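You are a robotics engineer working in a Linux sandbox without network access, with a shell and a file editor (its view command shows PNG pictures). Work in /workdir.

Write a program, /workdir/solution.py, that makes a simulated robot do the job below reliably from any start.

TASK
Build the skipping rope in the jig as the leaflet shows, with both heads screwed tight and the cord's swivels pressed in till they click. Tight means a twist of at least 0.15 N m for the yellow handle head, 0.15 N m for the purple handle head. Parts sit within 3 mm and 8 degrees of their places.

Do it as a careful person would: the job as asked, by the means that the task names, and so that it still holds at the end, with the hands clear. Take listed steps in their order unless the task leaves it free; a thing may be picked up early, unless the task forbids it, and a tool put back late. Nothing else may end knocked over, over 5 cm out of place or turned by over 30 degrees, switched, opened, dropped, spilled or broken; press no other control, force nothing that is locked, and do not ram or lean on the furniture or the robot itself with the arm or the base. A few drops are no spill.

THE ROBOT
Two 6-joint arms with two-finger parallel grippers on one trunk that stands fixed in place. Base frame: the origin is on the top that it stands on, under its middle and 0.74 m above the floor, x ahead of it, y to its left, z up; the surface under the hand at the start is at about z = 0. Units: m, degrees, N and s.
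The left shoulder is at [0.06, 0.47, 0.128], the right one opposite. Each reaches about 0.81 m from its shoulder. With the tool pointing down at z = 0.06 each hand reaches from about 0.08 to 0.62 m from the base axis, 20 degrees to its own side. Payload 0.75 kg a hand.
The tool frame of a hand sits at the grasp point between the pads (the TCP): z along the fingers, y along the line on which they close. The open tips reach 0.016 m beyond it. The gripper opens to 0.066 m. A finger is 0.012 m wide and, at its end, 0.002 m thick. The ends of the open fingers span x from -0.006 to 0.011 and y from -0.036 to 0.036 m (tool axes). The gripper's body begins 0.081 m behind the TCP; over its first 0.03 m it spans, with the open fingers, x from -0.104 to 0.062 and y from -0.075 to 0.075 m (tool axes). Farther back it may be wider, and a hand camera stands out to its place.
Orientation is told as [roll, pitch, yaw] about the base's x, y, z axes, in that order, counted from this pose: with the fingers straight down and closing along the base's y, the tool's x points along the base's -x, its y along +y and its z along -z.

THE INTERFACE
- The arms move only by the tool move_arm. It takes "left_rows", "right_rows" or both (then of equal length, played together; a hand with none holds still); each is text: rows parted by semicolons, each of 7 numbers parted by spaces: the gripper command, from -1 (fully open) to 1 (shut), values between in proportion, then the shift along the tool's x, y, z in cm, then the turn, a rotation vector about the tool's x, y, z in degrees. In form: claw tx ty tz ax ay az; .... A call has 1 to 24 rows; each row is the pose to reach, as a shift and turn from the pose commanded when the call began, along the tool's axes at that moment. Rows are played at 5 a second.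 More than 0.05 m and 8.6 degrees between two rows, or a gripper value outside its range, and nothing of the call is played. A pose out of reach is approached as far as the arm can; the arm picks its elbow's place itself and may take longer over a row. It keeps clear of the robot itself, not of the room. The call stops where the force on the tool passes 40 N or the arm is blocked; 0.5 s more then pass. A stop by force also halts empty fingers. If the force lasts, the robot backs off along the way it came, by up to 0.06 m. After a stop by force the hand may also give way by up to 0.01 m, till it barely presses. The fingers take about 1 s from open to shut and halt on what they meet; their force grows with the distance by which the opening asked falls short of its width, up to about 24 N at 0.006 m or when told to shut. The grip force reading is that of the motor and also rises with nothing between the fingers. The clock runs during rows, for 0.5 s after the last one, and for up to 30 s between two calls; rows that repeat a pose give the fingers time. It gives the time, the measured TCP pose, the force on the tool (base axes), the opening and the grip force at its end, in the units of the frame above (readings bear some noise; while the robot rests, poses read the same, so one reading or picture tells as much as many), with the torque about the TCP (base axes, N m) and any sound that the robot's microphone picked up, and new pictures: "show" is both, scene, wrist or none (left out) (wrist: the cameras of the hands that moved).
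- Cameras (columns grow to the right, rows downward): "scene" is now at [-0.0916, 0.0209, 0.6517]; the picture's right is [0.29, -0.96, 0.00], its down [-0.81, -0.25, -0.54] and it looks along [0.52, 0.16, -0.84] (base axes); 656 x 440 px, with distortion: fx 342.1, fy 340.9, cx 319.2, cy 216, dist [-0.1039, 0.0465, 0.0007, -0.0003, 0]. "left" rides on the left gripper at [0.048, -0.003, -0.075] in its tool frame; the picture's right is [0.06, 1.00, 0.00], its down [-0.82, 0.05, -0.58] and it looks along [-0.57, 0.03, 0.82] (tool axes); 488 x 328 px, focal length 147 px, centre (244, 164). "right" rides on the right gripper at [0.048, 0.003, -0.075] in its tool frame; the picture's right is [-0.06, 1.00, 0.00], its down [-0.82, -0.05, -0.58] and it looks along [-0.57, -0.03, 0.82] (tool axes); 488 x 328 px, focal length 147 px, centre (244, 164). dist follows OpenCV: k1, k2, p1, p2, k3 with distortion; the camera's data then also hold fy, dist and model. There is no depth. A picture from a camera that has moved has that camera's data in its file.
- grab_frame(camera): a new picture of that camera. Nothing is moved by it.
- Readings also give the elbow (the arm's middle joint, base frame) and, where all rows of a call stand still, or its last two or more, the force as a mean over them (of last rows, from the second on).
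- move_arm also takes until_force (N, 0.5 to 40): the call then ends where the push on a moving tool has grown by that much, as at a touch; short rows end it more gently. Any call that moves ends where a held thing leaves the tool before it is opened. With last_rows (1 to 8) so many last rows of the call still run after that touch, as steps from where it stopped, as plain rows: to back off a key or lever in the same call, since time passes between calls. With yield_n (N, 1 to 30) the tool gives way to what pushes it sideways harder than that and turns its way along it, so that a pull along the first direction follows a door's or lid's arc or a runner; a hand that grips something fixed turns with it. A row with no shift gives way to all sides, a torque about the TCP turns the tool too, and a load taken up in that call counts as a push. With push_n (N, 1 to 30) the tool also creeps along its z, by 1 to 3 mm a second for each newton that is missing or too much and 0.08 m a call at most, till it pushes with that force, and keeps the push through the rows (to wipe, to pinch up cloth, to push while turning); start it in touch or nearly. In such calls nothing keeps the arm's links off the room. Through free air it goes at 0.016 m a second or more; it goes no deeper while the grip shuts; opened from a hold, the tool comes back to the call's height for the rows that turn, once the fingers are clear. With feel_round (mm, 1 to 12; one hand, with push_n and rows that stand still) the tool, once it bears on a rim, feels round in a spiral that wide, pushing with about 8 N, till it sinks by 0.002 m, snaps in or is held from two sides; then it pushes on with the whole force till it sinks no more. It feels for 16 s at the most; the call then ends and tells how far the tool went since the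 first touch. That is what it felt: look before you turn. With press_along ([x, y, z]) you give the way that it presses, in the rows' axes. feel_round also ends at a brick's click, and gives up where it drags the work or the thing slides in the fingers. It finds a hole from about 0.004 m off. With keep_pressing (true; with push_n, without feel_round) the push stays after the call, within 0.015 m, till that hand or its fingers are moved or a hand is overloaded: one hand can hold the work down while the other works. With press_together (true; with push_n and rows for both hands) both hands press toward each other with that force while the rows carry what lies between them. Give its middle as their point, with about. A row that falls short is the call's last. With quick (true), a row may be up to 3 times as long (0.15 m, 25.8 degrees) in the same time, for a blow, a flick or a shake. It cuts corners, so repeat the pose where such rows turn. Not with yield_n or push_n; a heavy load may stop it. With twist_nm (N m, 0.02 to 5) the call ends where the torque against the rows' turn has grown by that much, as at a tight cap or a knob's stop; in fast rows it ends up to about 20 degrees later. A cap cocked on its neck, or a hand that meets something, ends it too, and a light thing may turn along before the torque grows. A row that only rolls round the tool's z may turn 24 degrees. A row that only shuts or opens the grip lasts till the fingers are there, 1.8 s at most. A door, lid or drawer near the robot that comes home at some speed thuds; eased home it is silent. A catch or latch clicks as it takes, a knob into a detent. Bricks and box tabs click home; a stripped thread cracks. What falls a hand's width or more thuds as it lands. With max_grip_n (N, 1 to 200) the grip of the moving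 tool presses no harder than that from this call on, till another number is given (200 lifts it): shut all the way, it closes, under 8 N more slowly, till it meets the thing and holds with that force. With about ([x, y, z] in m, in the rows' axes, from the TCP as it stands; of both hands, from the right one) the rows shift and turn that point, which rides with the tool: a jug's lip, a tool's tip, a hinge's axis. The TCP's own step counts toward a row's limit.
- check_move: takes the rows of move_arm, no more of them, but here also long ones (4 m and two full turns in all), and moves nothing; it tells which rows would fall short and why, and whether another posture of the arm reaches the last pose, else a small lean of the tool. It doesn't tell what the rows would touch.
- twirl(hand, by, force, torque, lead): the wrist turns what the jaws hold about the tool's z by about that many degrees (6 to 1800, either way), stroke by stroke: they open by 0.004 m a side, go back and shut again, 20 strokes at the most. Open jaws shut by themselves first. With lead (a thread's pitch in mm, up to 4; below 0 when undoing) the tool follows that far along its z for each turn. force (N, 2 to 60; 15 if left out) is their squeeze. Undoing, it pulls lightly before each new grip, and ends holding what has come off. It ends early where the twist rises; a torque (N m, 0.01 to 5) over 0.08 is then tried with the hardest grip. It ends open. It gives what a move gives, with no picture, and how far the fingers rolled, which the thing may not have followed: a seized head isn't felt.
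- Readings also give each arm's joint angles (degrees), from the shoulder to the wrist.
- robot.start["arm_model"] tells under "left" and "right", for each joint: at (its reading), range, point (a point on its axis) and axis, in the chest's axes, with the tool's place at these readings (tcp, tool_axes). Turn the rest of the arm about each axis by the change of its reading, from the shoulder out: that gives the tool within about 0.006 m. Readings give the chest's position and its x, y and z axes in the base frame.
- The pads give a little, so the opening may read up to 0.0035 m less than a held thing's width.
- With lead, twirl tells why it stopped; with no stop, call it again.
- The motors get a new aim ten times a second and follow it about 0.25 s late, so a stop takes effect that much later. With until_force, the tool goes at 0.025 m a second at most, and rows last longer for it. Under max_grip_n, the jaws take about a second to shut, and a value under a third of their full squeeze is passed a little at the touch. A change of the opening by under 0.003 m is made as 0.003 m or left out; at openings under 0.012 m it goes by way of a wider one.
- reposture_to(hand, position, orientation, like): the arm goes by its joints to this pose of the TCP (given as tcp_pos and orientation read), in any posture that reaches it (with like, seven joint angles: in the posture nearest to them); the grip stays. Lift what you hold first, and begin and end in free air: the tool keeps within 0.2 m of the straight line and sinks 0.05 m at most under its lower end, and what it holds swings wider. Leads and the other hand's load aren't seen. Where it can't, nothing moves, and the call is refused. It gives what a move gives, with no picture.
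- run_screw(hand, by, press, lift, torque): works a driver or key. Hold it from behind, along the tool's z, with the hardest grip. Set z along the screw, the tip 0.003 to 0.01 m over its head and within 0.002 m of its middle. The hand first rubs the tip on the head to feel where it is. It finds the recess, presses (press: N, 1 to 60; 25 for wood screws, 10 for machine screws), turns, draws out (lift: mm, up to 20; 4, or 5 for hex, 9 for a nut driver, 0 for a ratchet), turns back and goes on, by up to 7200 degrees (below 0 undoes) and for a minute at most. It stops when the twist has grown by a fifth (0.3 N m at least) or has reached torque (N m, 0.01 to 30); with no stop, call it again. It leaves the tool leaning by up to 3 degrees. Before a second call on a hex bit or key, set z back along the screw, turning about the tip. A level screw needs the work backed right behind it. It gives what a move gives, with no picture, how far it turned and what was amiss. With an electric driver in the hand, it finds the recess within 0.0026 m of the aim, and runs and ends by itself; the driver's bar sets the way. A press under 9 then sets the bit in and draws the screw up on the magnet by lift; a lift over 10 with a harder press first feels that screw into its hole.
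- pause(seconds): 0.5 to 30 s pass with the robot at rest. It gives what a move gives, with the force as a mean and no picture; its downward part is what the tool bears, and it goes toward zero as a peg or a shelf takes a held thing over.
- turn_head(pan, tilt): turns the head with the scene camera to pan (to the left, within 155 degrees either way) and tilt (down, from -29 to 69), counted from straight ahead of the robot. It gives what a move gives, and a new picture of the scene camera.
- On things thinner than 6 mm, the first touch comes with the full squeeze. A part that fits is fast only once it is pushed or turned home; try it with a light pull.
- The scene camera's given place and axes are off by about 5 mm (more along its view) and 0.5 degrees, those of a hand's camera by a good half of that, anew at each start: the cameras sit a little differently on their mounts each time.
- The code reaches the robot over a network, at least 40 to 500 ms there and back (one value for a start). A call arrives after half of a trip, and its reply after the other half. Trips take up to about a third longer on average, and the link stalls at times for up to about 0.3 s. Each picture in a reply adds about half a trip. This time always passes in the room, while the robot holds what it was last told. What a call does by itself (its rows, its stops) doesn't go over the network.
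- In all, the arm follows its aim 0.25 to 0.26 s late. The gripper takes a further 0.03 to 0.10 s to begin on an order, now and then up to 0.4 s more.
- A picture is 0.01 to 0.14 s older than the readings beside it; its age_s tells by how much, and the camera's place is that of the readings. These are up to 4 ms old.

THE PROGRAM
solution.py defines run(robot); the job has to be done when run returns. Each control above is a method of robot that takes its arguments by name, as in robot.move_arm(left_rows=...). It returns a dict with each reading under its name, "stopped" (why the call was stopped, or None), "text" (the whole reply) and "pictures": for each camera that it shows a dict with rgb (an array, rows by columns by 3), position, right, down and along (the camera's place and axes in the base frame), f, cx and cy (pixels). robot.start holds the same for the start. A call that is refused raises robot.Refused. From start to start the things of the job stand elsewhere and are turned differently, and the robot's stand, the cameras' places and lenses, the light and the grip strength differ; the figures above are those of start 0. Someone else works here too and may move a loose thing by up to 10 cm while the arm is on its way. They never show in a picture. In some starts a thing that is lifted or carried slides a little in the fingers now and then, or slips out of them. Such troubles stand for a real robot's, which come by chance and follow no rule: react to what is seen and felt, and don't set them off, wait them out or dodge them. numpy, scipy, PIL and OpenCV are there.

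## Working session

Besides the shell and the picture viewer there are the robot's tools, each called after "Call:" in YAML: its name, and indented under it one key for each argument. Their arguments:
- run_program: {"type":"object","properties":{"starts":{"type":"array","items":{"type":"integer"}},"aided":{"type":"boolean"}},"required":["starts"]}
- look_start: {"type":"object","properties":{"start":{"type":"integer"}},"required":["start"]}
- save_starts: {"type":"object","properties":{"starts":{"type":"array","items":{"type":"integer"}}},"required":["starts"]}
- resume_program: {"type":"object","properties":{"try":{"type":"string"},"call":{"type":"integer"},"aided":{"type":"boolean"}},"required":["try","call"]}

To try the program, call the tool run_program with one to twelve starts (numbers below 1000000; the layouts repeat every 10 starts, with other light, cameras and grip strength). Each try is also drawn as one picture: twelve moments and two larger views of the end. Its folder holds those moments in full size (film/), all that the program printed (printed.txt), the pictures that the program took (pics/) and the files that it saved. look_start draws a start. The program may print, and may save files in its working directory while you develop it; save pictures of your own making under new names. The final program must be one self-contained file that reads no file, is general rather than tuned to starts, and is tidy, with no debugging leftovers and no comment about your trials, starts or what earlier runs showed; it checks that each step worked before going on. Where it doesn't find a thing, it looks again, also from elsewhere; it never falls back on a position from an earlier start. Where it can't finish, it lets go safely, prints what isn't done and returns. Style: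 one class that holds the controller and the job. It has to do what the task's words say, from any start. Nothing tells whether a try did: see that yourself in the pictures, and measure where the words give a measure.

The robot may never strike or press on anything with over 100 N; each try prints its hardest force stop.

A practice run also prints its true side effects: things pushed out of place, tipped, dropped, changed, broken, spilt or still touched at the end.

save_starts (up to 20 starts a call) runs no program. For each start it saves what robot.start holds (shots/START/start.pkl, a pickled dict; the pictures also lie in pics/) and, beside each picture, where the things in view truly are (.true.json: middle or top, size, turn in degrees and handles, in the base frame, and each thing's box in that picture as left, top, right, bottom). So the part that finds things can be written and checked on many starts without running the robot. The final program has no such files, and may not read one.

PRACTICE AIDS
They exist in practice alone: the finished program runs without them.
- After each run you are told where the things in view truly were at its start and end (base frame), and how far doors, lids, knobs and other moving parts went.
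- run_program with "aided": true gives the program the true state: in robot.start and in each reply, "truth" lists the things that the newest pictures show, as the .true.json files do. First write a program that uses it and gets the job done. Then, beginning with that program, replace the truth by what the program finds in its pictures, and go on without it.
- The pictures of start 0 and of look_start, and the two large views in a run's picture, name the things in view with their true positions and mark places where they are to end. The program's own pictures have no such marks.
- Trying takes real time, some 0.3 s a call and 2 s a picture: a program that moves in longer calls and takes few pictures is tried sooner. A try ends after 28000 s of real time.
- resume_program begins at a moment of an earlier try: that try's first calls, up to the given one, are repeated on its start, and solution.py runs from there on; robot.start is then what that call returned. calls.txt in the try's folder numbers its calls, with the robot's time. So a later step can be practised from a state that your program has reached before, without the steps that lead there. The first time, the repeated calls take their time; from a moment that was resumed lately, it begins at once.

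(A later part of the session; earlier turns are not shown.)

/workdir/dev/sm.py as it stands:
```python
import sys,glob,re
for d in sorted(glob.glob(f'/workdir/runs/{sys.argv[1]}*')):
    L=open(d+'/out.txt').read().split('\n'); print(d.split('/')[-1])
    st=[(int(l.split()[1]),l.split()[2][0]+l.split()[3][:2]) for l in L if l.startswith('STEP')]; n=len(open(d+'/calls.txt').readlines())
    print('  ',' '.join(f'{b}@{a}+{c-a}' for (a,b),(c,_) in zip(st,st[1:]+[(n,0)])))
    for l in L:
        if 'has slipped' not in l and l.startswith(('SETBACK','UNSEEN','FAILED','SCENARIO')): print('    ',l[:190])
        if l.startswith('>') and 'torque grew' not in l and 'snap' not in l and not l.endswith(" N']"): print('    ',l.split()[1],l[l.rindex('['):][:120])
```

Call:
run_program:
  starts: [100,101,102,103,104,105,106,107,108,109,114,115]
  aided: true

```text
start 100: the program ran to its end; ended at 1362 s after 1017 calls; force stops 0; side effects: none; picture: runs/029_start100/film.png
truly, at the start (base frame, m): yellow handle core middle [0.171, -0.078, 0.072], turned -57.0 degrees; purple handle core middle [0.138, -0.027, 0.072], turned -57.0 degrees; purple foam ring middle [0.187, 0.432, 0.009], turned -127.0 degrees; yellow foam ring middle [0.25, 0.513, 0.009], turned -87.0 degrees; purple foam ring middle [0.321, 0.307, 0.009], turned -94.0 degrees; yellow foam ring middle [0.387, 0.358, 0.009], turned -58.0 degrees; yellow foam ring middle [0.245, 0.424, 0.009], turned -69.0 degrees; purple foam ring middle [0.26, 0.293, 0.009], turned -85.0 degrees; yellow foam ring middle [0.323, 0.525, 0.009], turned -107.0 degrees; purple foam ring middle [0.5, 0.174, 0.009], turned -66.0 degrees; yellow foam ring middle [0.376, 0.503, 0.009], turned -112.0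 degrees; purple foam ring middle [0.373, 0.421, 0.009], turned -108.0 degrees; skip counter middle [0.462, 0.349, 0.017], turned -67.0 degrees; yellow handle head middle [0.459, 0.294, 0.019], turned -94.0 degrees; yellow swivel middle [0.204, -0.128, 0.026], turned -57.0 degrees; purple handle head middle [0.455, 0.469, 0.019], turned -88.0 degrees
truly, at the end (base frame, m): purple foam ring middle [0.338, 0.092, 0.125], turned -159.0 degrees; yellow foam ring middle [0.337, 0.188, 0.091], turned -143.0 degrees; purple foam ring middle [0.338, 0.188, 0.04], turned -112.0 degrees; yellow foam ring middle [0.338, 0.091, 0.04], turned -91.0 degrees; yellow foam ring middle [0.338, 0.187, 0.057], turned -112.0 degrees; purple foam ring middle [0.338, 0.188, 0.074], turned -99.0 degrees; yellow foam ring middle [0.337, 0.091, 0.108], turned -158.0 degrees; purple foam ring middle [0.338, 0.091, 0.057], turned -98.0 degrees; yellow foam ring middle [0.337, 0.092, 0.074], turned -166.0 degrees; purple foam ring middle [0.337, 0.092, 0.091], turned -148.0 degrees; skip counter middle [0.338, 0.187, 0.117], turned -91.0 degrees; yellow handle head middle [0.338, 0.188, 0.153], turned 153.0 degrees; yellow swivel middle [0.338, 0.188, 0.178], turned -88.0 degrees; purple handle head middle [0.338, 0.092, 0.153], turned 165.0 degrees; purple swivel middle [0.338, 0.092, 0.178], turned -94.0 degrees; blue score bar middle [0.253, -0.405, 0.013], turned -90.0 degrees
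The skipping rope is built.

start 101: the program ran to its end; ended at 1834 s after 1122 calls; force stops 0; side effects: none; picture: runs/029_start101/film.png
truly, at the start (base frame, m): yellow handle core middle [0.194, -0.056, 0.072], turned -129.0 degrees; purple handle core middle [0.231, -0.009, 0.072], turned -129.0 degrees; purple foam ring middle [0.219, 0.41, 0.009], turned -97.0 degrees; yellow foam ring middle [0.252, 0.494, 0.009], turned -121.0 degrees; purple foam ring middle [0.388, 0.205, 0.009], turned -127.0 degrees; yellow foam ring middle [0.287, 0.3, 0.009], turned -88.0 degrees; yellow foam ring middle [0.459, 0.387, 0.009], turned -57.0 degrees; purple foam ring middle [0.181, 0.328, 0.009], turned -78.0 degrees; yellow foam ring middle [0.346, 0.566, 0.009], turned -81.0 degrees; purple foam ring middle [0.29, 0.248, 0.009], turned -69.0 degrees; yellow foam ring middle [0.37, 0.407, 0.009], turned -128.0 degrees; purple foam ring middle [0.357, 0.345, 0.009], turned -99.0 degrees; skip counter middle [0.458, 0.307, 0.017], turned -121.0 degrees; yellow handle head middle [0.501, 0.249, 0.019], turned -73.0 degrees; yellow swivel middle [0.156, -0.103, 0.026], turned -129.0 degrees; purple handle head middle [0.431, 0.516, 0.019], turned -93.0 degrees
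truly, at the end (base frame, m): purple handle core middle [0.338, 0.092, 0.076], turned 180.0 degrees; purple foam ring middle [0.338, 0.092, 0.125], turned -140.0 degrees; yellow foam ring middle [0.338, 0.188, 0.091], turned 179.0 degrees; purple foam ring middle [0.338, 0.188, 0.04], turned -162.0 degrees; yellow foam ring middle [0.339, 0.093, 0.04], turned -94.0 degrees; yellow foam ring middle [0.338, 0.093, 0.074], turned 35.0 degrees; purple foam ring middle [0.338, 0.093, 0.091], turned -96.0 degrees; yellow foam ring middle [0.338, 0.092, 0.108], turned -168.0 degrees; purple foam ring middle [0.338, 0.092, 0.057], turned -33.0 degrees; yellow foam ring middle [0.338, 0.188, 0.057], turned -155.0 degrees; purple foam ring middle [0.339, 0.189, 0.074], turned -119.0 degrees; skip counter middle [0.338, 0.189, 0.117], turned -92.0 degrees; yellow handle head middle [0.338, 0.188, 0.153], turned 109.0 degrees; yellow swivel middle [0.338, 0.188, 0.178], turned -91.0 degrees; purple handle head middle [0.338, 0.092, 0.153], turned -166.0 degrees; purple swivel middle [0.338, 0.092, 0.178], turned -91.0 degrees
The skipping rope is built.

start 102: the program ran to its end; ended at 1288 s after 983 calls; force stops 0; side effects: none; picture: runs/029_start102/film.png
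truly, at the start (base frame, m): yellow handle core middle [0.182, -0.1, 0.072], turned -114.0 degrees; purple handle core middle [0.207, -0.045, 0.072], turned -114.0 degrees; purple foam ring middle [0.2, 0.507, 0.009], turned -68.0 degrees; yellow foam ring middle [0.259, 0.549, 0.009], turned -108.0 degrees; purple foam ring middle [0.196, 0.234, 0.009], turned -69.0 degrees; yellow foam ring middle [0.457, 0.242, 0.009], turned -104.0 degrees; yellow foam ring middle [0.269, 0.299, 0.009], turned -94.0 degrees; purple foam ring middle [0.214, 0.341, 0.009], turned -66.0 degrees; yellow foam ring middle [0.446, 0.571, 0.009], turned -67.0 degrees; purple foam ring middle [0.412, 0.308, 0.009], turned -101.0 degrees; yellow foam ring middle [0.369, 0.362, 0.009], turned -58.0 degrees; purple foam ring middle [0.36, 0.307, 0.009], turned -94.0 degrees; skip counter middle [0.424, 0.361, 0.017], turned -91.0 degrees; yellow handle head middle [0.379, 0.239, 0.019], turned -66.0 degrees; yellow swivel middle [0.158, -0.155, 0.026], turned -114.0 degrees; purple handle head middle [0.437, 0.493, 0.019], turned -99.0 degrees
truly, at the end (base frame, m): purple foam ring middle [0.337, 0.091, 0.125], turned -127.0 degrees; yellow foam ring middle [0.338, 0.188, 0.091], turned -176.0 degrees; purple foam ring middle [0.338, 0.092, 0.057], turned -56.0 degrees; yellow foam ring middle [0.338, 0.092, 0.04], turned -152.0 degrees; yellow foam ring middle [0.338, 0.188, 0.057], turned -113.0 degrees; purple foam ring middle [0.337, 0.092, 0.091], turned -83.0 degrees; yellow foam ring middle [0.338, 0.091, 0.108], turned 123.0 degrees; purple foam ring middle [0.338, 0.188, 0.074], turned -68.0 degrees; yellow foam ring middle [0.337, 0.092, 0.074], turned -91.0 degrees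; purple foam ring middle [0.338, 0.188, 0.04], turned -96.0 degrees; skip counter middle [0.337, 0.188, 0.117], turned -89.0 degrees; yellow handle head middle [0.338, 0.188, 0.153], turned -44.0 degrees; yellow swivel middle [0.338, 0.188, 0.178], turned -89.0 degrees; purple handle head middle [0.338, 0.092, 0.153], turned -171.0 degrees; purple swivel middle [0.338, 0.092, 0.178], turned -90.0 degrees; blue score bar middle [0.253, -0.405, 0.013], turned -90.0 degrees
The skipping rope is built.

start 103: the program ran to its end; ended at 1393 s after 1028 calls; force stops 0; side effects: none; picture: runs/029_start103/film.png
truly, at the start (base frame, m): yellow handle core middle [0.289, -0.131, 0.072], turned -94.0 degrees; purple handle core middle [0.294, -0.071, 0.072], turned -94.0 degrees; purple foam ring middle [0.283, 0.486, 0.009], turned -87.0 degrees; yellow foam ring middle [0.361, 0.574, 0.009], turned -87.0 degrees; purple foam ring middle [0.234, 0.233, 0.009], turned -109.0 degrees; yellow foam ring middle [0.276, 0.305, 0.009], turned -66.0 degrees; yellow foam ring middle [0.356, 0.361, 0.009], turned -98.0 degrees; purple foam ring middle [0.238, 0.376, 0.009], turned -76.0 degrees; yellow foam ring middle [0.19, 0.574, 0.009], turned -84.0 degrees; purple foam ring middle [0.339, 0.294, 0.009], turned -101.0 degrees; yellow foam ring middle [0.384, 0.466, 0.009], turned -56.0 degrees; purple foam ring middle [0.326, 0.428, 0.009], turned -57.0 degrees; skip counter middle [0.446, 0.398, 0.017], turned -61.0 degrees; yellow handle head middle [0.455, 0.221, 0.019], turned -115.0 degrees; yellow swivel middle [0.285, -0.191, 0.026], turned -94.0 degrees; purple handle head middle [0.451, 0.506, 0.019], turned -64.0 degrees
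truly, at the end (base frame, m): purple foam ring middle [0.338, 0.092, 0.125], turned -163.0 degrees; yellow foam ring middle [0.337, 0.188, 0.091], turned -158.0 degrees; purple foam ring middle [0.338, 0.092, 0.057], turned -115.0 degrees; yellow foam ring middle [0.338, 0.091, 0.04], turned -88.0 degrees; yellow foam ring middle [0.338, 0.188, 0.057], turned -125.0 degrees; purple foam ring middle [0.337, 0.188, 0.074], turned -86.0 degrees; yellow foam ring middle [0.338, 0.092, 0.108], turned -179.0 degrees; purple foam ring middle [0.338, 0.188, 0.04], turned -128.0 degrees; yellow foam ring middle [0.338, 0.092, 0.074], turned -110.0 degrees; purple foam ring middle [0.338, 0.092, 0.091], turned -96.0 degrees; skip counter middle [0.338, 0.188, 0.117], turned -89.0 degrees; yellow handle head middle [0.338, 0.188, 0.153], turned 3.0 degrees; yellow swivel middle [0.338, 0.188, 0.178], turned -85.0 degrees; purple handle head middle [0.338, 0.092, 0.153], turned 177.0 degrees; purple swivel middle [0.338, 0.092, 0.178], turned -90.0 degrees; blue score bar middle [0.253, -0.405, 0.013], turned -90.0 degrees
The skipping rope is built.

start 104: the program ran to its end; ended at 1746 s after 1072 calls; force stops 0; side effects: none; picture: runs/029_start104/film.png
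truly, at the start (base frame, m): yellow handle core middle [0.317, -0.108, 0.072], turned -78.0 degrees; purple handle core middle [0.305, -0.049, 0.072], turned -78.0 degrees; purple foam ring middle [0.313, 0.483, 0.009], turned -117.0 degrees; yellow foam ring middle [0.242, 0.524, 0.009], turned -69.0 degrees; purple foam ring middle [0.282, 0.194, 0.009], turned -127.0 degrees; yellow foam ring middle [0.422, 0.245, 0.009], turned -95.0 degrees; yellow foam ring middle [0.353, 0.39, 0.009], turned -111.0 degrees; purple foam ring middle [0.29, 0.286, 0.009], turned -111.0 degrees; yellow foam ring middle [0.386, 0.558, 0.009], turned -63.0 degrees; purple foam ring middle [0.363, 0.311, 0.009], turned -73.0 degrees; yellow foam ring middle [0.471, 0.496, 0.009], turned -114.0 degrees; purple foam ring middle [0.233, 0.323, 0.009], turned -115.0 degrees; skip counter middle [0.468, 0.436, 0.017], turned -99.0 degrees; yellow handle head middle [0.531, 0.184, 0.019], turned -57.0 degrees; yellow swivel middle [0.329, -0.167, 0.026], turned -78.0 degrees; purple handle head middle [0.443, 0.337, 0.019], turned -62.0 degrees
truly, at the end (base frame, m): purple foam ring middle [0.339, 0.091, 0.125], turned -173.0 degrees; yellow foam ring middle [0.338, 0.188, 0.091], turned -141.0 degrees; purple foam ring middle [0.338, 0.188, 0.04], turned 24.0 degrees; yellow foam ring middle [0.338, 0.092, 0.04], turned -136.0 degrees; yellow foam ring middle [0.338, 0.189, 0.057], turned -158.0 degrees; purple foam ring middle [0.338, 0.092, 0.057], turned -134.0 degrees; yellow foam ring middle [0.339, 0.092, 0.108], turned -136.0 degrees; purple foam ring middle [0.338, 0.189, 0.074], turned -90.0 degrees; yellow foam ring middle [0.338, 0.092, 0.074], turned 53.0 degrees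; purple foam ring middle [0.338, 0.091, 0.091], turned -131.0 degrees; skip counter middle [0.338, 0.188, 0.117], turned -88.0 degrees; yellow handle head middle [0.338, 0.188, 0.153], turned 76.0 degrees; yellow swivel middle [0.338, 0.188, 0.178], turned -87.0 degrees; purple handle head middle [0.338, 0.092, 0.153], turned -33.0 degrees; purple swivel middle [0.338, 0.092, 0.178], turned -96.0 degrees; blue score bar middle [0.253, -0.405, 0.013], turned -90.0 degrees
The skipping rope is built.

start 105: the program ran to its end; ended at 1506 s after 1017 calls; force stops 0; side effects: none; picture: runs/029_start105/film.png
truly, at the start (base frame, m): yellow handle core middle [0.273, -0.121, 0.072], turned -66.0 degrees; purple handle core middle [0.248, -0.066, 0.072], turned -66.0 degrees; purple foam ring middle [0.248, 0.513, 0.009], turned -100.0 degrees; yellow foam ring middle [0.467, 0.515, 0.009], turned -97.0 degrees; purple foam ring middle [0.209, 0.216, 0.009], turned -92.0 degrees; yellow foam ring middle [0.265, 0.31, 0.009], turned -123.0 degrees; yellow foam ring middle [0.373, 0.369, 0.009], turned -116.0 degrees; purple foam ring middle [0.252, 0.4, 0.009], turned -64.0 degrees; yellow foam ring middle [0.335, 0.57, 0.009], turned -87.0 degrees; purple foam ring middle [0.295, 0.253, 0.009], turned -95.0 degrees; yellow foam ring middle [0.34, 0.497, 0.009], turned -106.0 degrees; purple foam ring middle [0.185, 0.428, 0.009], turned -108.0 degrees; skip counter middle [0.455, 0.39, 0.017], turned -93.0 degrees; yellow handle head middle [0.415, 0.222, 0.019], turned -78.0 degrees; yellow swivel middle [0.297, -0.175, 0.026], turned -66.0 degrees; purple handle head middle [0.44, 0.45, 0.019], turned -128.0 degrees
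truly, at the end (base frame, m): purple foam ring middle [0.338, 0.092, 0.125], turned -166.0 degrees; yellow foam ring middle [0.337, 0.188, 0.091], turned 58.0 degrees; purple foam ring middle [0.338, 0.092, 0.057], turned -91.0 degrees; yellow foam ring middle [0.338, 0.092, 0.04], turned -124.0 degrees; yellow foam ring middle [0.338, 0.187, 0.057], turned -148.0 degrees; purple foam ring middle [0.338, 0.187, 0.074], turned -89.0 degrees; yellow foam ring middle [0.338, 0.092, 0.108], turned -166.0 degrees; purple foam ring middle [0.338, 0.188, 0.04], turned -120.0 degrees; yellow foam ring middle [0.338, 0.092, 0.074], turned -163.0 degrees; purple foam ring middle [0.338, 0.092, 0.091], turned -142.0 degrees; skip counter middle [0.338, 0.187, 0.117], turned -93.0 degrees; yellow handle head middle [0.338, 0.188, 0.153], turned 44.0 degrees; yellow swivel middle [0.338, 0.188, 0.178], turned -92.0 degrees; purple handle head middle [0.338, 0.092, 0.153], turned -74.0 degrees; purple swivel middle [0.338, 0.092, 0.178], turned -87.0 degrees; blue score bar middle [0.253, -0.405, 0.013], turned -90.0 degrees
The skipping rope is built.

start 106: the program ran to its end; ended at 1844 s after 1159 calls; force stops 0; side effects: none; picture: runs/029_start106/film.png
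truly, at the start (base frame, m): yellow handle core middle [0.316, -0.128, 0.072], turned -100.0 degrees; purple handle core middle [0.326, -0.069, 0.072], turned -100.0 degrees; purple foam ring middle [0.178, 0.423, 0.009], turned -66.0 degrees; yellow foam ring middle [0.439, 0.536, 0.009], turned -88.0 degrees; purple foam ring middle [0.389, 0.197, 0.009], turned -86.0 degrees; yellow foam ring middle [0.383, 0.367, 0.009], turned -101.0 degrees; yellow foam ring middle [0.436, 0.398, 0.009], turned -115.0 degrees; purple foam ring middle [0.274, 0.322, 0.009], turned -79.0 degrees; yellow foam ring middle [0.271, 0.478, 0.009], turned -59.0 degrees; purple foam ring middle [0.285, 0.241, 0.009], turned -87.0 degrees; yellow foam ring middle [0.38, 0.477, 0.009], turned -99.0 degrees; purple foam ring middle [0.319, 0.409, 0.009], turned -94.0 degrees; skip counter middle [0.446, 0.311, 0.017], turned -88.0 degrees; yellow handle head middle [0.539, 0.199, 0.019], turned -101.0 degrees; yellow swivel middle [0.306, -0.187, 0.026], turned -100.0 degrees; purple handle head middle [0.455, 0.463, 0.019], turned -106.0 degrees
truly, at the end (base frame, m): purple handle core middle [0.338, 0.092, 0.076], turned -90.0 degrees; purple foam ring middle [0.338, 0.091, 0.125], turned -129.0 degrees; yellow foam ring middle [0.338, 0.091, 0.108], turned 159.0 degrees; purple foam ring middle [0.338, 0.188, 0.04], turned -123.0 degrees; yellow foam ring middle [0.339, 0.092, 0.04], turned -121.0 degrees; yellow foam ring middle [0.338, 0.189, 0.057], turned -11.0 degrees; purple foam ring middle [0.338, 0.188, 0.074], turned -96.0 degrees; yellow foam ring middle [0.338, 0.188, 0.091], turned -112.0 degrees; purple foam ring middle [0.339, 0.091, 0.057], turned -127.0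 degrees; yellow foam ring middle [0.338, 0.092, 0.074], turned -167.0 degrees; purple foam ring middle [0.339, 0.091, 0.091], turned -142.0 degrees; skip counter middle [0.338, 0.188, 0.117], turned -94.0 degrees; yellow handle head middle [0.338, 0.188, 0.153], turned 3.0 degrees; yellow swivel middle [0.338, 0.188, 0.178], turned -92.0 degrees; purple handle head middle [0.338, 0.092, 0.153], turned 50.0 degrees; purple swivel middle [0.338, 0.092, 0.178], turned -87.0 degrees
The skipping rope is built.

start 107: the program ran to its end; ended at 1636 s after 1072 calls; force stops 0; side effects: none; picture: runs/029_start107/film.png
truly, at the start (base frame, m): yellow handle core middle [0.168, -0.106, 0.072], turned -96.0 degrees; purple handle core middle [0.174, -0.046, 0.072], turned -96.0 degrees; purple foam ring middle [0.437, 0.519, 0.009], turned -119.0 degrees; yellow foam ring middle [0.383, 0.569, 0.009], turned -107.0 degrees; purple foam ring middle [0.201, 0.267, 0.009], turned -83.0 degrees; yellow foam ring middle [0.265, 0.253, 0.009], turned -64.0 degrees; yellow foam ring middle [0.271, 0.309, 0.009], turned -87.0 degrees; purple foam ring middle [0.181, 0.316, 0.009], turned -93.0 degrees; yellow foam ring middle [0.243, 0.587, 0.009], turned -94.0 degrees; purple foam ring middle [0.331, 0.285, 0.009], turned -87.0 degrees; yellow foam ring middle [0.25, 0.374, 0.009], turned -116.0 degrees; purple foam ring middle [0.186, 0.396, 0.009], turned -69.0 degrees; skip counter middle [0.426, 0.367, 0.017], turned -115.0 degrees; yellow handle head middle [0.434, 0.262, 0.019], turned -114.0 degrees; yellow swivel middle [0.161, -0.165, 0.026], turned -96.0 degrees; purple handle head middle [0.47, 0.465, 0.019], turned -85.0 degrees
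truly, at the end (base frame, m): purple foam ring middle [0.338, 0.092, 0.125], turned -129.0 degrees; yellow foam ring middle [0.337, 0.188, 0.091], turned -174.0 degrees; purple foam ring middle [0.337, 0.092, 0.057], turned -92.0 degrees; yellow foam ring middle [0.337, 0.092, 0.04], turned -45.0 degrees; yellow foam ring middle [0.338, 0.188, 0.057], turned -89.0 degrees; purple foam ring middle [0.338, 0.188, 0.074], turned -89.0 degrees; yellow foam ring middle [0.337, 0.092, 0.108], turned 179.0 degrees; purple foam ring middle [0.338, 0.187, 0.04], turned -103.0 degrees; yellow foam ring middle [0.337, 0.092, 0.074], turned -143.0 degrees; purple foam ring middle [0.337, 0.092, 0.091], turned -97.0 degrees; skip counter middle [0.337, 0.188, 0.117], turned -88.0 degrees; yellow handle head middle [0.338, 0.188, 0.153], turned 16.0 degrees; yellow swivel middle [0.338, 0.188, 0.178], turned -89.0 degrees; purple handle head middle [0.338, 0.092, 0.153], turned 158.0 degrees; purple swivel middle [0.338, 0.092, 0.178], turned -87.0 degrees; blue score bar middle [0.253, -0.405, 0.013], turned -90.0 degrees
The skipping rope is built.

start 108: the program ran to its end; ended at 1703 s after 1161 calls; force stops 0; side effects: none; picture: runs/029_start108/film.png
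truly, at the start (base frame, m): yellow handle core middle [0.292, -0.102, 0.072], turned -92.0 degrees; purple handle core middle [0.294, -0.042, 0.072], turned -92.0 degrees; purple foam ring middle [0.195, 0.508, 0.009], turned -107.0 degrees; yellow foam ring middle [0.266, 0.476, 0.009], turned -101.0 degrees; purple foam ring middle [0.179, 0.195, 0.009], turned -50.0 degrees; yellow foam ring middle [0.217, 0.251, 0.009], turned -61.0 degrees; yellow foam ring middle [0.226, 0.305, 0.009], turned -107.0 degrees; purple foam ring middle [0.334, 0.406, 0.009], turned -89.0 degrees; yellow foam ring middle [0.291, 0.603, 0.009], turned -103.0 degrees; purple foam ring middle [0.352, 0.209, 0.009], turned -82.0 degrees; yellow foam ring middle [0.319, 0.533, 0.009], turned -82.0 degrees; purple foam ring middle [0.375, 0.349, 0.009], turned -68.0 degrees; skip counter middle [0.428, 0.362, 0.017], turned -85.0 degrees; yellow handle head middle [0.425, 0.303, 0.019], turned -85.0 degrees; yellow swivel middle [0.29, -0.162, 0.026], turned -92.0 degrees; purple handle head middle [0.388, 0.475, 0.019], turned -81.0 degrees
truly, at the end (base frame, m): purple handle core middle [0.288, 0.092, 0.076], turned -90.0 degrees; purple foam ring middle [0.288, 0.092, 0.125], turned 176.0 degrees; yellow foam ring middle [0.288, 0.092, 0.074], turned -168.0 degrees; purple foam ring middle [0.288, 0.092, 0.057], turned -65.0 degrees; yellow foam ring middle [0.287, 0.091, 0.04], turned -35.0 degrees; yellow foam ring middle [0.288, 0.188, 0.057], turned -130.0 degrees; purple foam ring middle [0.288, 0.092, 0.091], turned -139.0 degrees; yellow foam ring middle [0.288, 0.092, 0.108], turned 151.0 degrees; purple foam ring middle [0.288, 0.188, 0.04], turned -105.0 degrees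; yellow foam ring middle [0.288, 0.188, 0.091], turned -152.0 degrees; purple foam ring middle [0.288, 0.188, 0.074], turned -175.0 degrees; skip counter middle [0.288, 0.189, 0.117], turned -87.0 degrees; yellow handle head middle [0.288, 0.188, 0.153], turned -134.0 degrees; yellow swivel middle [0.288, 0.188, 0.178], turned -80.0 degrees; purple handle head middle [0.288, 0.092, 0.153], turned -138.0 degrees; purple swivel middle [0.288, 0.092, 0.178], turned -89.0 degrees
The skipping rope is built.

start 109: the program ran to its end; ended at 1576 s after 1291 calls; force stops 0; side effects: none; picture: runs/029_start109/film.png
truly, at the start (base frame, m): yellow handle core middle [0.184, -0.09, 0.072], turned -114.0 degrees; purple handle core middle [0.208, -0.035, 0.072], turned -114.0 degrees; purple foam ring middle [0.436, 0.377, 0.009], turned -127.0 degrees; yellow foam ring middle [0.26, 0.478, 0.009], turned -100.0 degrees; purple foam ring middle [0.449, 0.213, 0.009], turned -88.0 degrees; yellow foam ring middle [0.257, 0.286, 0.009], turned -96.0 degrees; yellow foam ring middle [0.305, 0.305, 0.009], turned -90.0 degrees; purple foam ring middle [0.225, 0.364, 0.009], turned -85.0 degrees; yellow foam ring middle [0.382, 0.577, 0.009], turned -64.0 degrees; purple foam ring middle [0.379, 0.341, 0.009], turned -101.0 degrees; yellow foam ring middle [0.389, 0.502, 0.009], turned -85.0 degrees; purple foam ring middle [0.337, 0.438, 0.009], turned -113.0 degrees; skip counter middle [0.454, 0.437, 0.017], turned -95.0 degrees; yellow handle head middle [0.437, 0.287, 0.019], turned -105.0 degrees; yellow swivel middle [0.16, -0.145, 0.026], turned -114.0 degrees; purple handle head middle [0.445, 0.497, 0.019], turned -104.0 degrees
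truly, at the end (base frame, m): purple foam ring middle [0.338, 0.092, 0.091], turned -126.0 degrees; yellow foam ring middle [0.338, 0.092, 0.074], turned -165.0 degrees; purple foam ring middle [0.339, 0.188, 0.04], turned -117.0 degrees; yellow foam ring middle [0.337, 0.092, 0.04], turned -135.0 degrees; yellow foam ring middle [0.338, 0.188, 0.057], turned -112.0 degrees; purple foam ring middle [0.338, 0.188, 0.074], turned -125.0 degrees; yellow foam ring middle [0.338, 0.092, 0.108], turned -131.0 degrees; purple foam ring middle [0.338, 0.092, 0.057], turned -129.0 degrees; yellow foam ring middle [0.338, 0.188, 0.091], turned -160.0 degrees; purple foam ring middle [0.338, 0.091, 0.125], turned -174.0 degrees; skip counter middle [0.338, 0.188, 0.117], turned -96.0 degrees; yellow handle head middle [0.338, 0.188, 0.153], turned 31.0 degrees; yellow swivel middle [0.338, 0.188, 0.178], turned -89.0 degrees; purple handle head middle [0.338, 0.092, 0.153], turned 80.0 degrees; purple swivel middle [0.338, 0.092, 0.178], turned -81.0 degrees; blue score bar middle [0.253, -0.405, 0.013], turned -90.0 degrees
The skipping rope is built.

start 114: the program ran to its end; ended at 1396 s after 1012 calls; force stops 0; side effects: none; picture: runs/029_start114/film.png
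truly, at the start (base frame, m): yellow handle core middle [0.317, -0.108, 0.072], turned -78.0 degrees; purple handle core middle [0.305, -0.049, 0.072], turned -78.0 degrees; purple foam ring middle [0.313, 0.483, 0.009], turned -117.0 degrees; yellow foam ring middle [0.242, 0.524, 0.009], turned -69.0 degrees; purple foam ring middle [0.282, 0.194, 0.009], turned -127.0 degrees; yellow foam ring middle [0.422, 0.245, 0.009], turned -95.0 degrees; yellow foam ring middle [0.353, 0.39, 0.009], turned -111.0 degrees; purple foam ring middle [0.29, 0.286, 0.009], turned -111.0 degrees; yellow foam ring middle [0.386, 0.558, 0.009], turned -63.0 degrees; purple foam ring middle [0.363, 0.311, 0.009], turned -73.0 degrees; yellow foam ring middle [0.471, 0.496, 0.009], turned -114.0 degrees; purple foam ring middle [0.233, 0.323, 0.009], turned -115.0 degrees; skip counter middle [0.468, 0.436, 0.017], turned -99.0 degrees; yellow handle head middle [0.531, 0.184, 0.019], turned -57.0 degrees; yellow swivel middle [0.329, -0.167, 0.026], turned -78.0 degrees; purple handle head middle [0.443, 0.337, 0.019], turned -62.0 degrees
truly, at the end (base frame, m): purple foam ring middle [0.338, 0.092, 0.125], turned 178.0 degrees; yellow foam ring middle [0.338, 0.189, 0.091], turned -145.0 degrees; purple foam ring middle [0.338, 0.189, 0.04], turned 4.0 degrees; yellow foam ring middle [0.338, 0.093, 0.04], turned -126.0 degrees; yellow foam ring middle [0.338, 0.189, 0.057], turned -158.0 degrees; purple foam ring middle [0.338, 0.093, 0.057], turned -126.0 degrees; yellow foam ring middle [0.338, 0.092, 0.108], turned -134.0 degrees; purple foam ring middle [0.338, 0.189, 0.074], turned -94.0 degrees; yellow foam ring middle [0.338, 0.093, 0.074], turned 61.0 degrees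; purple foam ring middle [0.338, 0.093, 0.091], turned -126.0 degrees; skip counter middle [0.338, 0.189, 0.117], turned -91.0 degrees; yellow handle head middle [0.338, 0.188, 0.153], turned 76.0 degrees; yellow swivel middle [0.338, 0.188, 0.178], turned -89.0 degrees; purple handle head middle [0.338, 0.092, 0.153], turned -19.0 degrees; purple swivel middle [0.338, 0.092, 0.178], turned -96.0 degrees; blue score bar middle [0.253, -0.405, 0.013], turned -90.0 degrees
The skipping rope is built.

start 115: the program ran to its end; ended at 1523 s after 1095 calls; force stops 0; side effects: none; picture: runs/029_start115/film.png
truly, at the start (base frame, m): yellow handle core middle [0.273, -0.12, 0.072], turned -66.0 degrees; purple handle core middle [0.248, -0.066, 0.072], turned -66.0 degrees; purple foam ring middle [0.248, 0.513, 0.009], turned -100.0 degrees; yellow foam ring middle [0.467, 0.515, 0.009], turned -97.0 degrees; purple foam ring middle [0.209, 0.217, 0.009], turned -92.0 degrees; yellow foam ring middle [0.265, 0.31, 0.009], turned -123.0 degrees; yellow foam ring middle [0.373, 0.369, 0.009], turned -116.0 degrees; purple foam ring middle [0.252, 0.4, 0.009], turned -64.0 degrees; yellow foam ring middle [0.335, 0.57, 0.009], turned -87.0 degrees; purple foam ring middle [0.295, 0.254, 0.009], turned -95.0 degrees; yellow foam ring middle [0.34, 0.498, 0.009], turned -106.0 degrees; purple foam ring middle [0.185, 0.429, 0.009], turned -108.0 degrees; skip counter middle [0.455, 0.39, 0.017], turned -93.0 degrees; yellow handle head middle [0.415, 0.222, 0.019], turned -78.0 degrees; yellow swivel middle [0.297, -0.175, 0.026], turned -66.0 degrees; purple handle head middle [0.44, 0.45, 0.019], turned -128.0 degrees
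truly, at the end (base frame, m): purple foam ring middle [0.338, 0.092, 0.125], turned -166.0 degrees; yellow foam ring middle [0.338, 0.189, 0.091], turned 59.0 degrees; purple foam ring middle [0.338, 0.092, 0.057], turned -82.0 degrees; yellow foam ring middle [0.338, 0.093, 0.04], turned -129.0 degrees; yellow foam ring middle [0.338, 0.188, 0.057], turned -144.0 degrees; purple foam ring middle [0.338, 0.189, 0.074], turned -89.0 degrees; yellow foam ring middle [0.338, 0.093, 0.108], turned -164.0 degrees; purple foam ring middle [0.338, 0.188, 0.04], turned -95.0 degrees; yellow foam ring middle [0.338, 0.093, 0.074], turned -164.0 degrees; purple foam ring middle [0.338, 0.093, 0.091], turned -144.0 degrees; skip counter middle [0.338, 0.189, 0.117], turned -90.0 degrees; yellow handle head middle [0.338, 0.188, 0.153], turned 41.0 degrees; yellow swivel middle [0.338, 0.188, 0.178], turned -91.0 degrees; purple handle head middle [0.338, 0.092, 0.153], turned -80.0 degrees; purple swivel middle [0.338, 0.092, 0.178], turned -91.0 degrees; blue score bar middle [0.253, -0.405, 0.013], turned -90.0 degrees
The skipping rope is built.
```

```bash
cd /workdir; ls; ls runs | tail -15; python3 dev/sm.py 029 2>&1 | tail -60; cat dev/fin.sh; wc -l src/*
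```

```text
__pycache__
dev
pics
runs
shots
solution.py
src
src_021
src_022
src_024
src_026b
src_027
src_029
start0
v
028_start97
028_start98
028_start99
029_start100
029_start101
029_start102
029_start103
029_start104
029_start105
029_start106
029_start107
029_start108
029_start109
029_start114
029_start115
029_start100
   pco@26+38 yco@64+38 pri@102+33 yri@135+31 yri@166+31 pri@197+42 pri@239+34 yri@273+41 yri@314+33 pri@347+31 wco@378+34 wco@412+41 yri@453+39 pri@492+76 yhe@568+108 wco@676+6 phe@682+89 ysw@771+121 psw@892+125
029_start101
   pco@27+80 yco@107+96 pri@203+38 yri@241+39 yri@280+41 pri@321+44 pri@365+49 yri@414+59 yri@473+35 pri@508+34 wco@542+39 wco@581+19 yri@600+33 pri@633+34 yhe@667+88 wco@755+16 phe@771+158 ysw@929+83 psw@1012+110
029_start102
   pco@26+58 yco@84+115 pri@199+37 yri@236+31 yri@267+36 pri@303+48 pri@351+37 yri@388+37 yri@425+51 pri@476+33 wco@509+41 wco@550+19 yri@569+35 pri@604+42 yhe@646+84 wco@730+5 phe@735+100 ysw@835+63 psw@898+85
029_start103
   pco@26+49 yco@75+63 pri@138+36 yri@174+52 yri@226+40 pri@266+38 pri@304+39 yri@343+52 yri@395+40 pri@435+38 wco@473+36 wco@509+13 yri@522+75 pri@597+39 yhe@636+84 wco@720+6 phe@726+90 ysw@816+129 psw@945+83
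029_start104
   pco@26+42 yco@68+47 pri@115+43 yri@158+39 yri@197+33 pri@230+39 pri@269+44 yri@313+38 yri@351+32 pri@383+51 wco@434+46 wco@480+36 yri@516+40 pri@556+47 yhe@603+94 wco@697+5 phe@702+113 ysw@815+108 psw@923+149
029_start105
   pco@26+72 yco@98+71 pri@169+40 yri@209+39 yri@248+32 pri@280+29 pri@309+37 yri@346+67 yri@413+37 pri@450+70 wco@520+33 wco@553+6 yri@559+34 pri@593+48 yhe@641+95 wco@736+10 phe@746+99 ysw@845+75 psw@920+97
029_start106
   pco@26+90 yco@116+44 pri@160+41 yri@201+35 yri@236+145 pri@381+32 pri@413+35 yri@448+31 yri@479+38 pri@517+30 wco@547+32 wco@579+13 yri@592+58 pri@650+64 yhe@714+110 wco@824+5 phe@829+145 ysw@974+94 psw@1068+91
     249 ['heard: thud', 'stopped in row 16 (left hand): the held thing left the tool; the commanded pose is now the measured one
     SETBACK 249 the left hand stopped: stopped in row 16 (left hand): the held thing left the tool; the commanded pose is now the measured one ['stack', 'enter', 'travel', 'route', 'follow', 'pl
     UNSEEN 254 yellow ring 0.0 0.29 [ 0. 0. 41.] t[0. 0.] h-0
     UNSEEN 267 yellow ring 0.0 0.29 [ 0. 0. 41.] t[0. 0.] h-0
     UNSEEN 275 yellow ring 0.0 0.29 [ 0. 0. 41.] t[0. 0.] h-0
     UNSEEN 282 yellow ring 0.0 0.29 [ 0. 0. 41.] t[0. 0.] h-0
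     UNSEEN 288 yellow ring 0.0 0.29 [ 0. 0. 41.] t[0. 0.] h-0
029_start107
   pco@26+86 yco@112+58 pri@170+46 yri@216+49 yri@265+34 pri@299+33 pri@332+33 yri@365+44 yri@409+43 pri@452+36 wco@488+39 wco@527+13 yri@540+43 pri@583+45 yhe@628+92 wco@720+22 phe@742+140 ysw@882+73 psw@955+117
     UNSEEN 727 white counter 0.1 0.31 [ 0.1 -0.7 92.3] t[0. 0.] h90
029_start108
   pco@26+79 yco@105+71 pri@176+74 yri@250+51 yri@301+38 pri@339+35 pri@374+37 yri@411+46 yri@457+34 pri@491+38 wco@529+41 wco@570+31 yri@601+44 pri@645+63 yhe@708+136 wco@844+13 phe@857+123 ysw@980+82 psw@1062+99
     728 ['stopped in row 16 (left hand): the held thing left the tool; the commanded pose is now the measured one']
     SETBACK 728 the left hand stopped: stopped in row 16 (left hand): the held thing left the tool; the commanded pose is now the measured one ['screw_head', 'fetch', '_put', 'put_down', 'travel
029_start109
   pco@26+84 yco@110+71 pri@181+39 yri@220+31 yri@251+35 pri@286+33 pri@319+60 yri@379+41 yri@420+34 pri@454+33 wco@487+263 wco@750+17 yri@767+48 pri@815+31 yhe@846+92 wco@938+21 phe@959+121 ysw@1080+76 psw@1156+135
     SETBACK 596 there is no way to take hold of the white counter ['stack', 'fetch', 'grasp', '_grasp', 'choose_grasp']
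     UNSEEN 600 white counter 0.34 0.84 [ 0. 0. 92.] t[0. 0.] h-0
     UNSEEN 613 white counter 0.12 0.31 [ 0. 0. 92.] t[0. 0.] h-0
     UNSEEN 620 white counter 0.38 0.84 [ 0. 0. 92.] t[0. 0.] h-0
     UNSEEN 627 white counter 0.14 0.27 [ 0. 0. 92.] t[0. 0.] h-0
     UNSEEN 634 white counter 0.38 0.84 [ 0. 0. 92.] t[0. 0.] h-0
     SETBACK 637 there is no way to take hold of the white counter ['stack', 'fetch', 'grasp', '_grasp', 'choose_grasp']
     UNSEEN 641 white counter 0.47 0.84 [ 0. 0. 92.] t[0. 0.] h-0
     UNSEEN 651 white counter 0.25 0.31 [ 0. 0. 92.] t[0. 0.] h-0
     UNSEEN 658 white counter 0.31 0.84 [ 0. 0. 92.] t[0. 0.] h-0
     UNSEEN 665 white counter 0.0 0.27 [ 0. 0. 92.] t[0. 0.] h-0
     UNSEEN 672 white counter 0.34 0.84 [ 0. 0. 92.] t[0. 0.] h-0
     SETBACK 675 there is no way to take hold of the white counter ['stack', 'fetch', 'grasp', '_grasp', 'choose_grasp']
     UNSEEN 679 white counter 0.5 0.84 [ 0. 0. 92.] t[0. 0.] h-0
     UNSEEN 689 white counter 0.12 0.31 [ 0. 0. 92.] t[0. 0.] h-0
     UNSEEN 696 white counter 0.38 0.84 [ 0. 0. 92.] t[0. 0.] h-0
     UNSEEN 703 white counter 0.12 0.31 [ 0. 0. 92.] t[0. 0.] h-0
     UNSEEN 710 white counter 0.31 0.84 [ 0. 0. 92.] t[0. 0.] h-0
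029_start114
   pco@26+87 yco@113+39 pri@152+36 yri@188+34 yri@222+36 pri@258+41 pri@299+35 yri@334+47 yri@381+35 pri@416+39 wco@455+38 wco@493+30 yri@523+38 pri@561+38 yhe@599+80 wco@679+12 phe@691+96 ysw@787+83 psw@870+142
029_start115
   pco@26+92 yco@118+75 pri@193+43 yri@236+33 yri@269+31 pri@300+72 pri@372+41 yri@413+32 yri@445+43 pri@488+76 wco@564+53 wco@617+6 yri@623+60 pri@683+43 yhe@726+85 wco@811+7 phe@818+99 ysw@917+103 psw@1020+75
cd /workdir; (cat src/a_head.py src/b_est.py src/c_move.py src/d_job.py; printf '\n\ndef run(robot):\n    RopeBuilder(robot).build()\n') > solution.py; python3 -m py_compile solution.py
  307 src/a_head.py
  587 src/b_est.py
  253 src/c_move.py
  584 src/d_job.py
 1731 total
```

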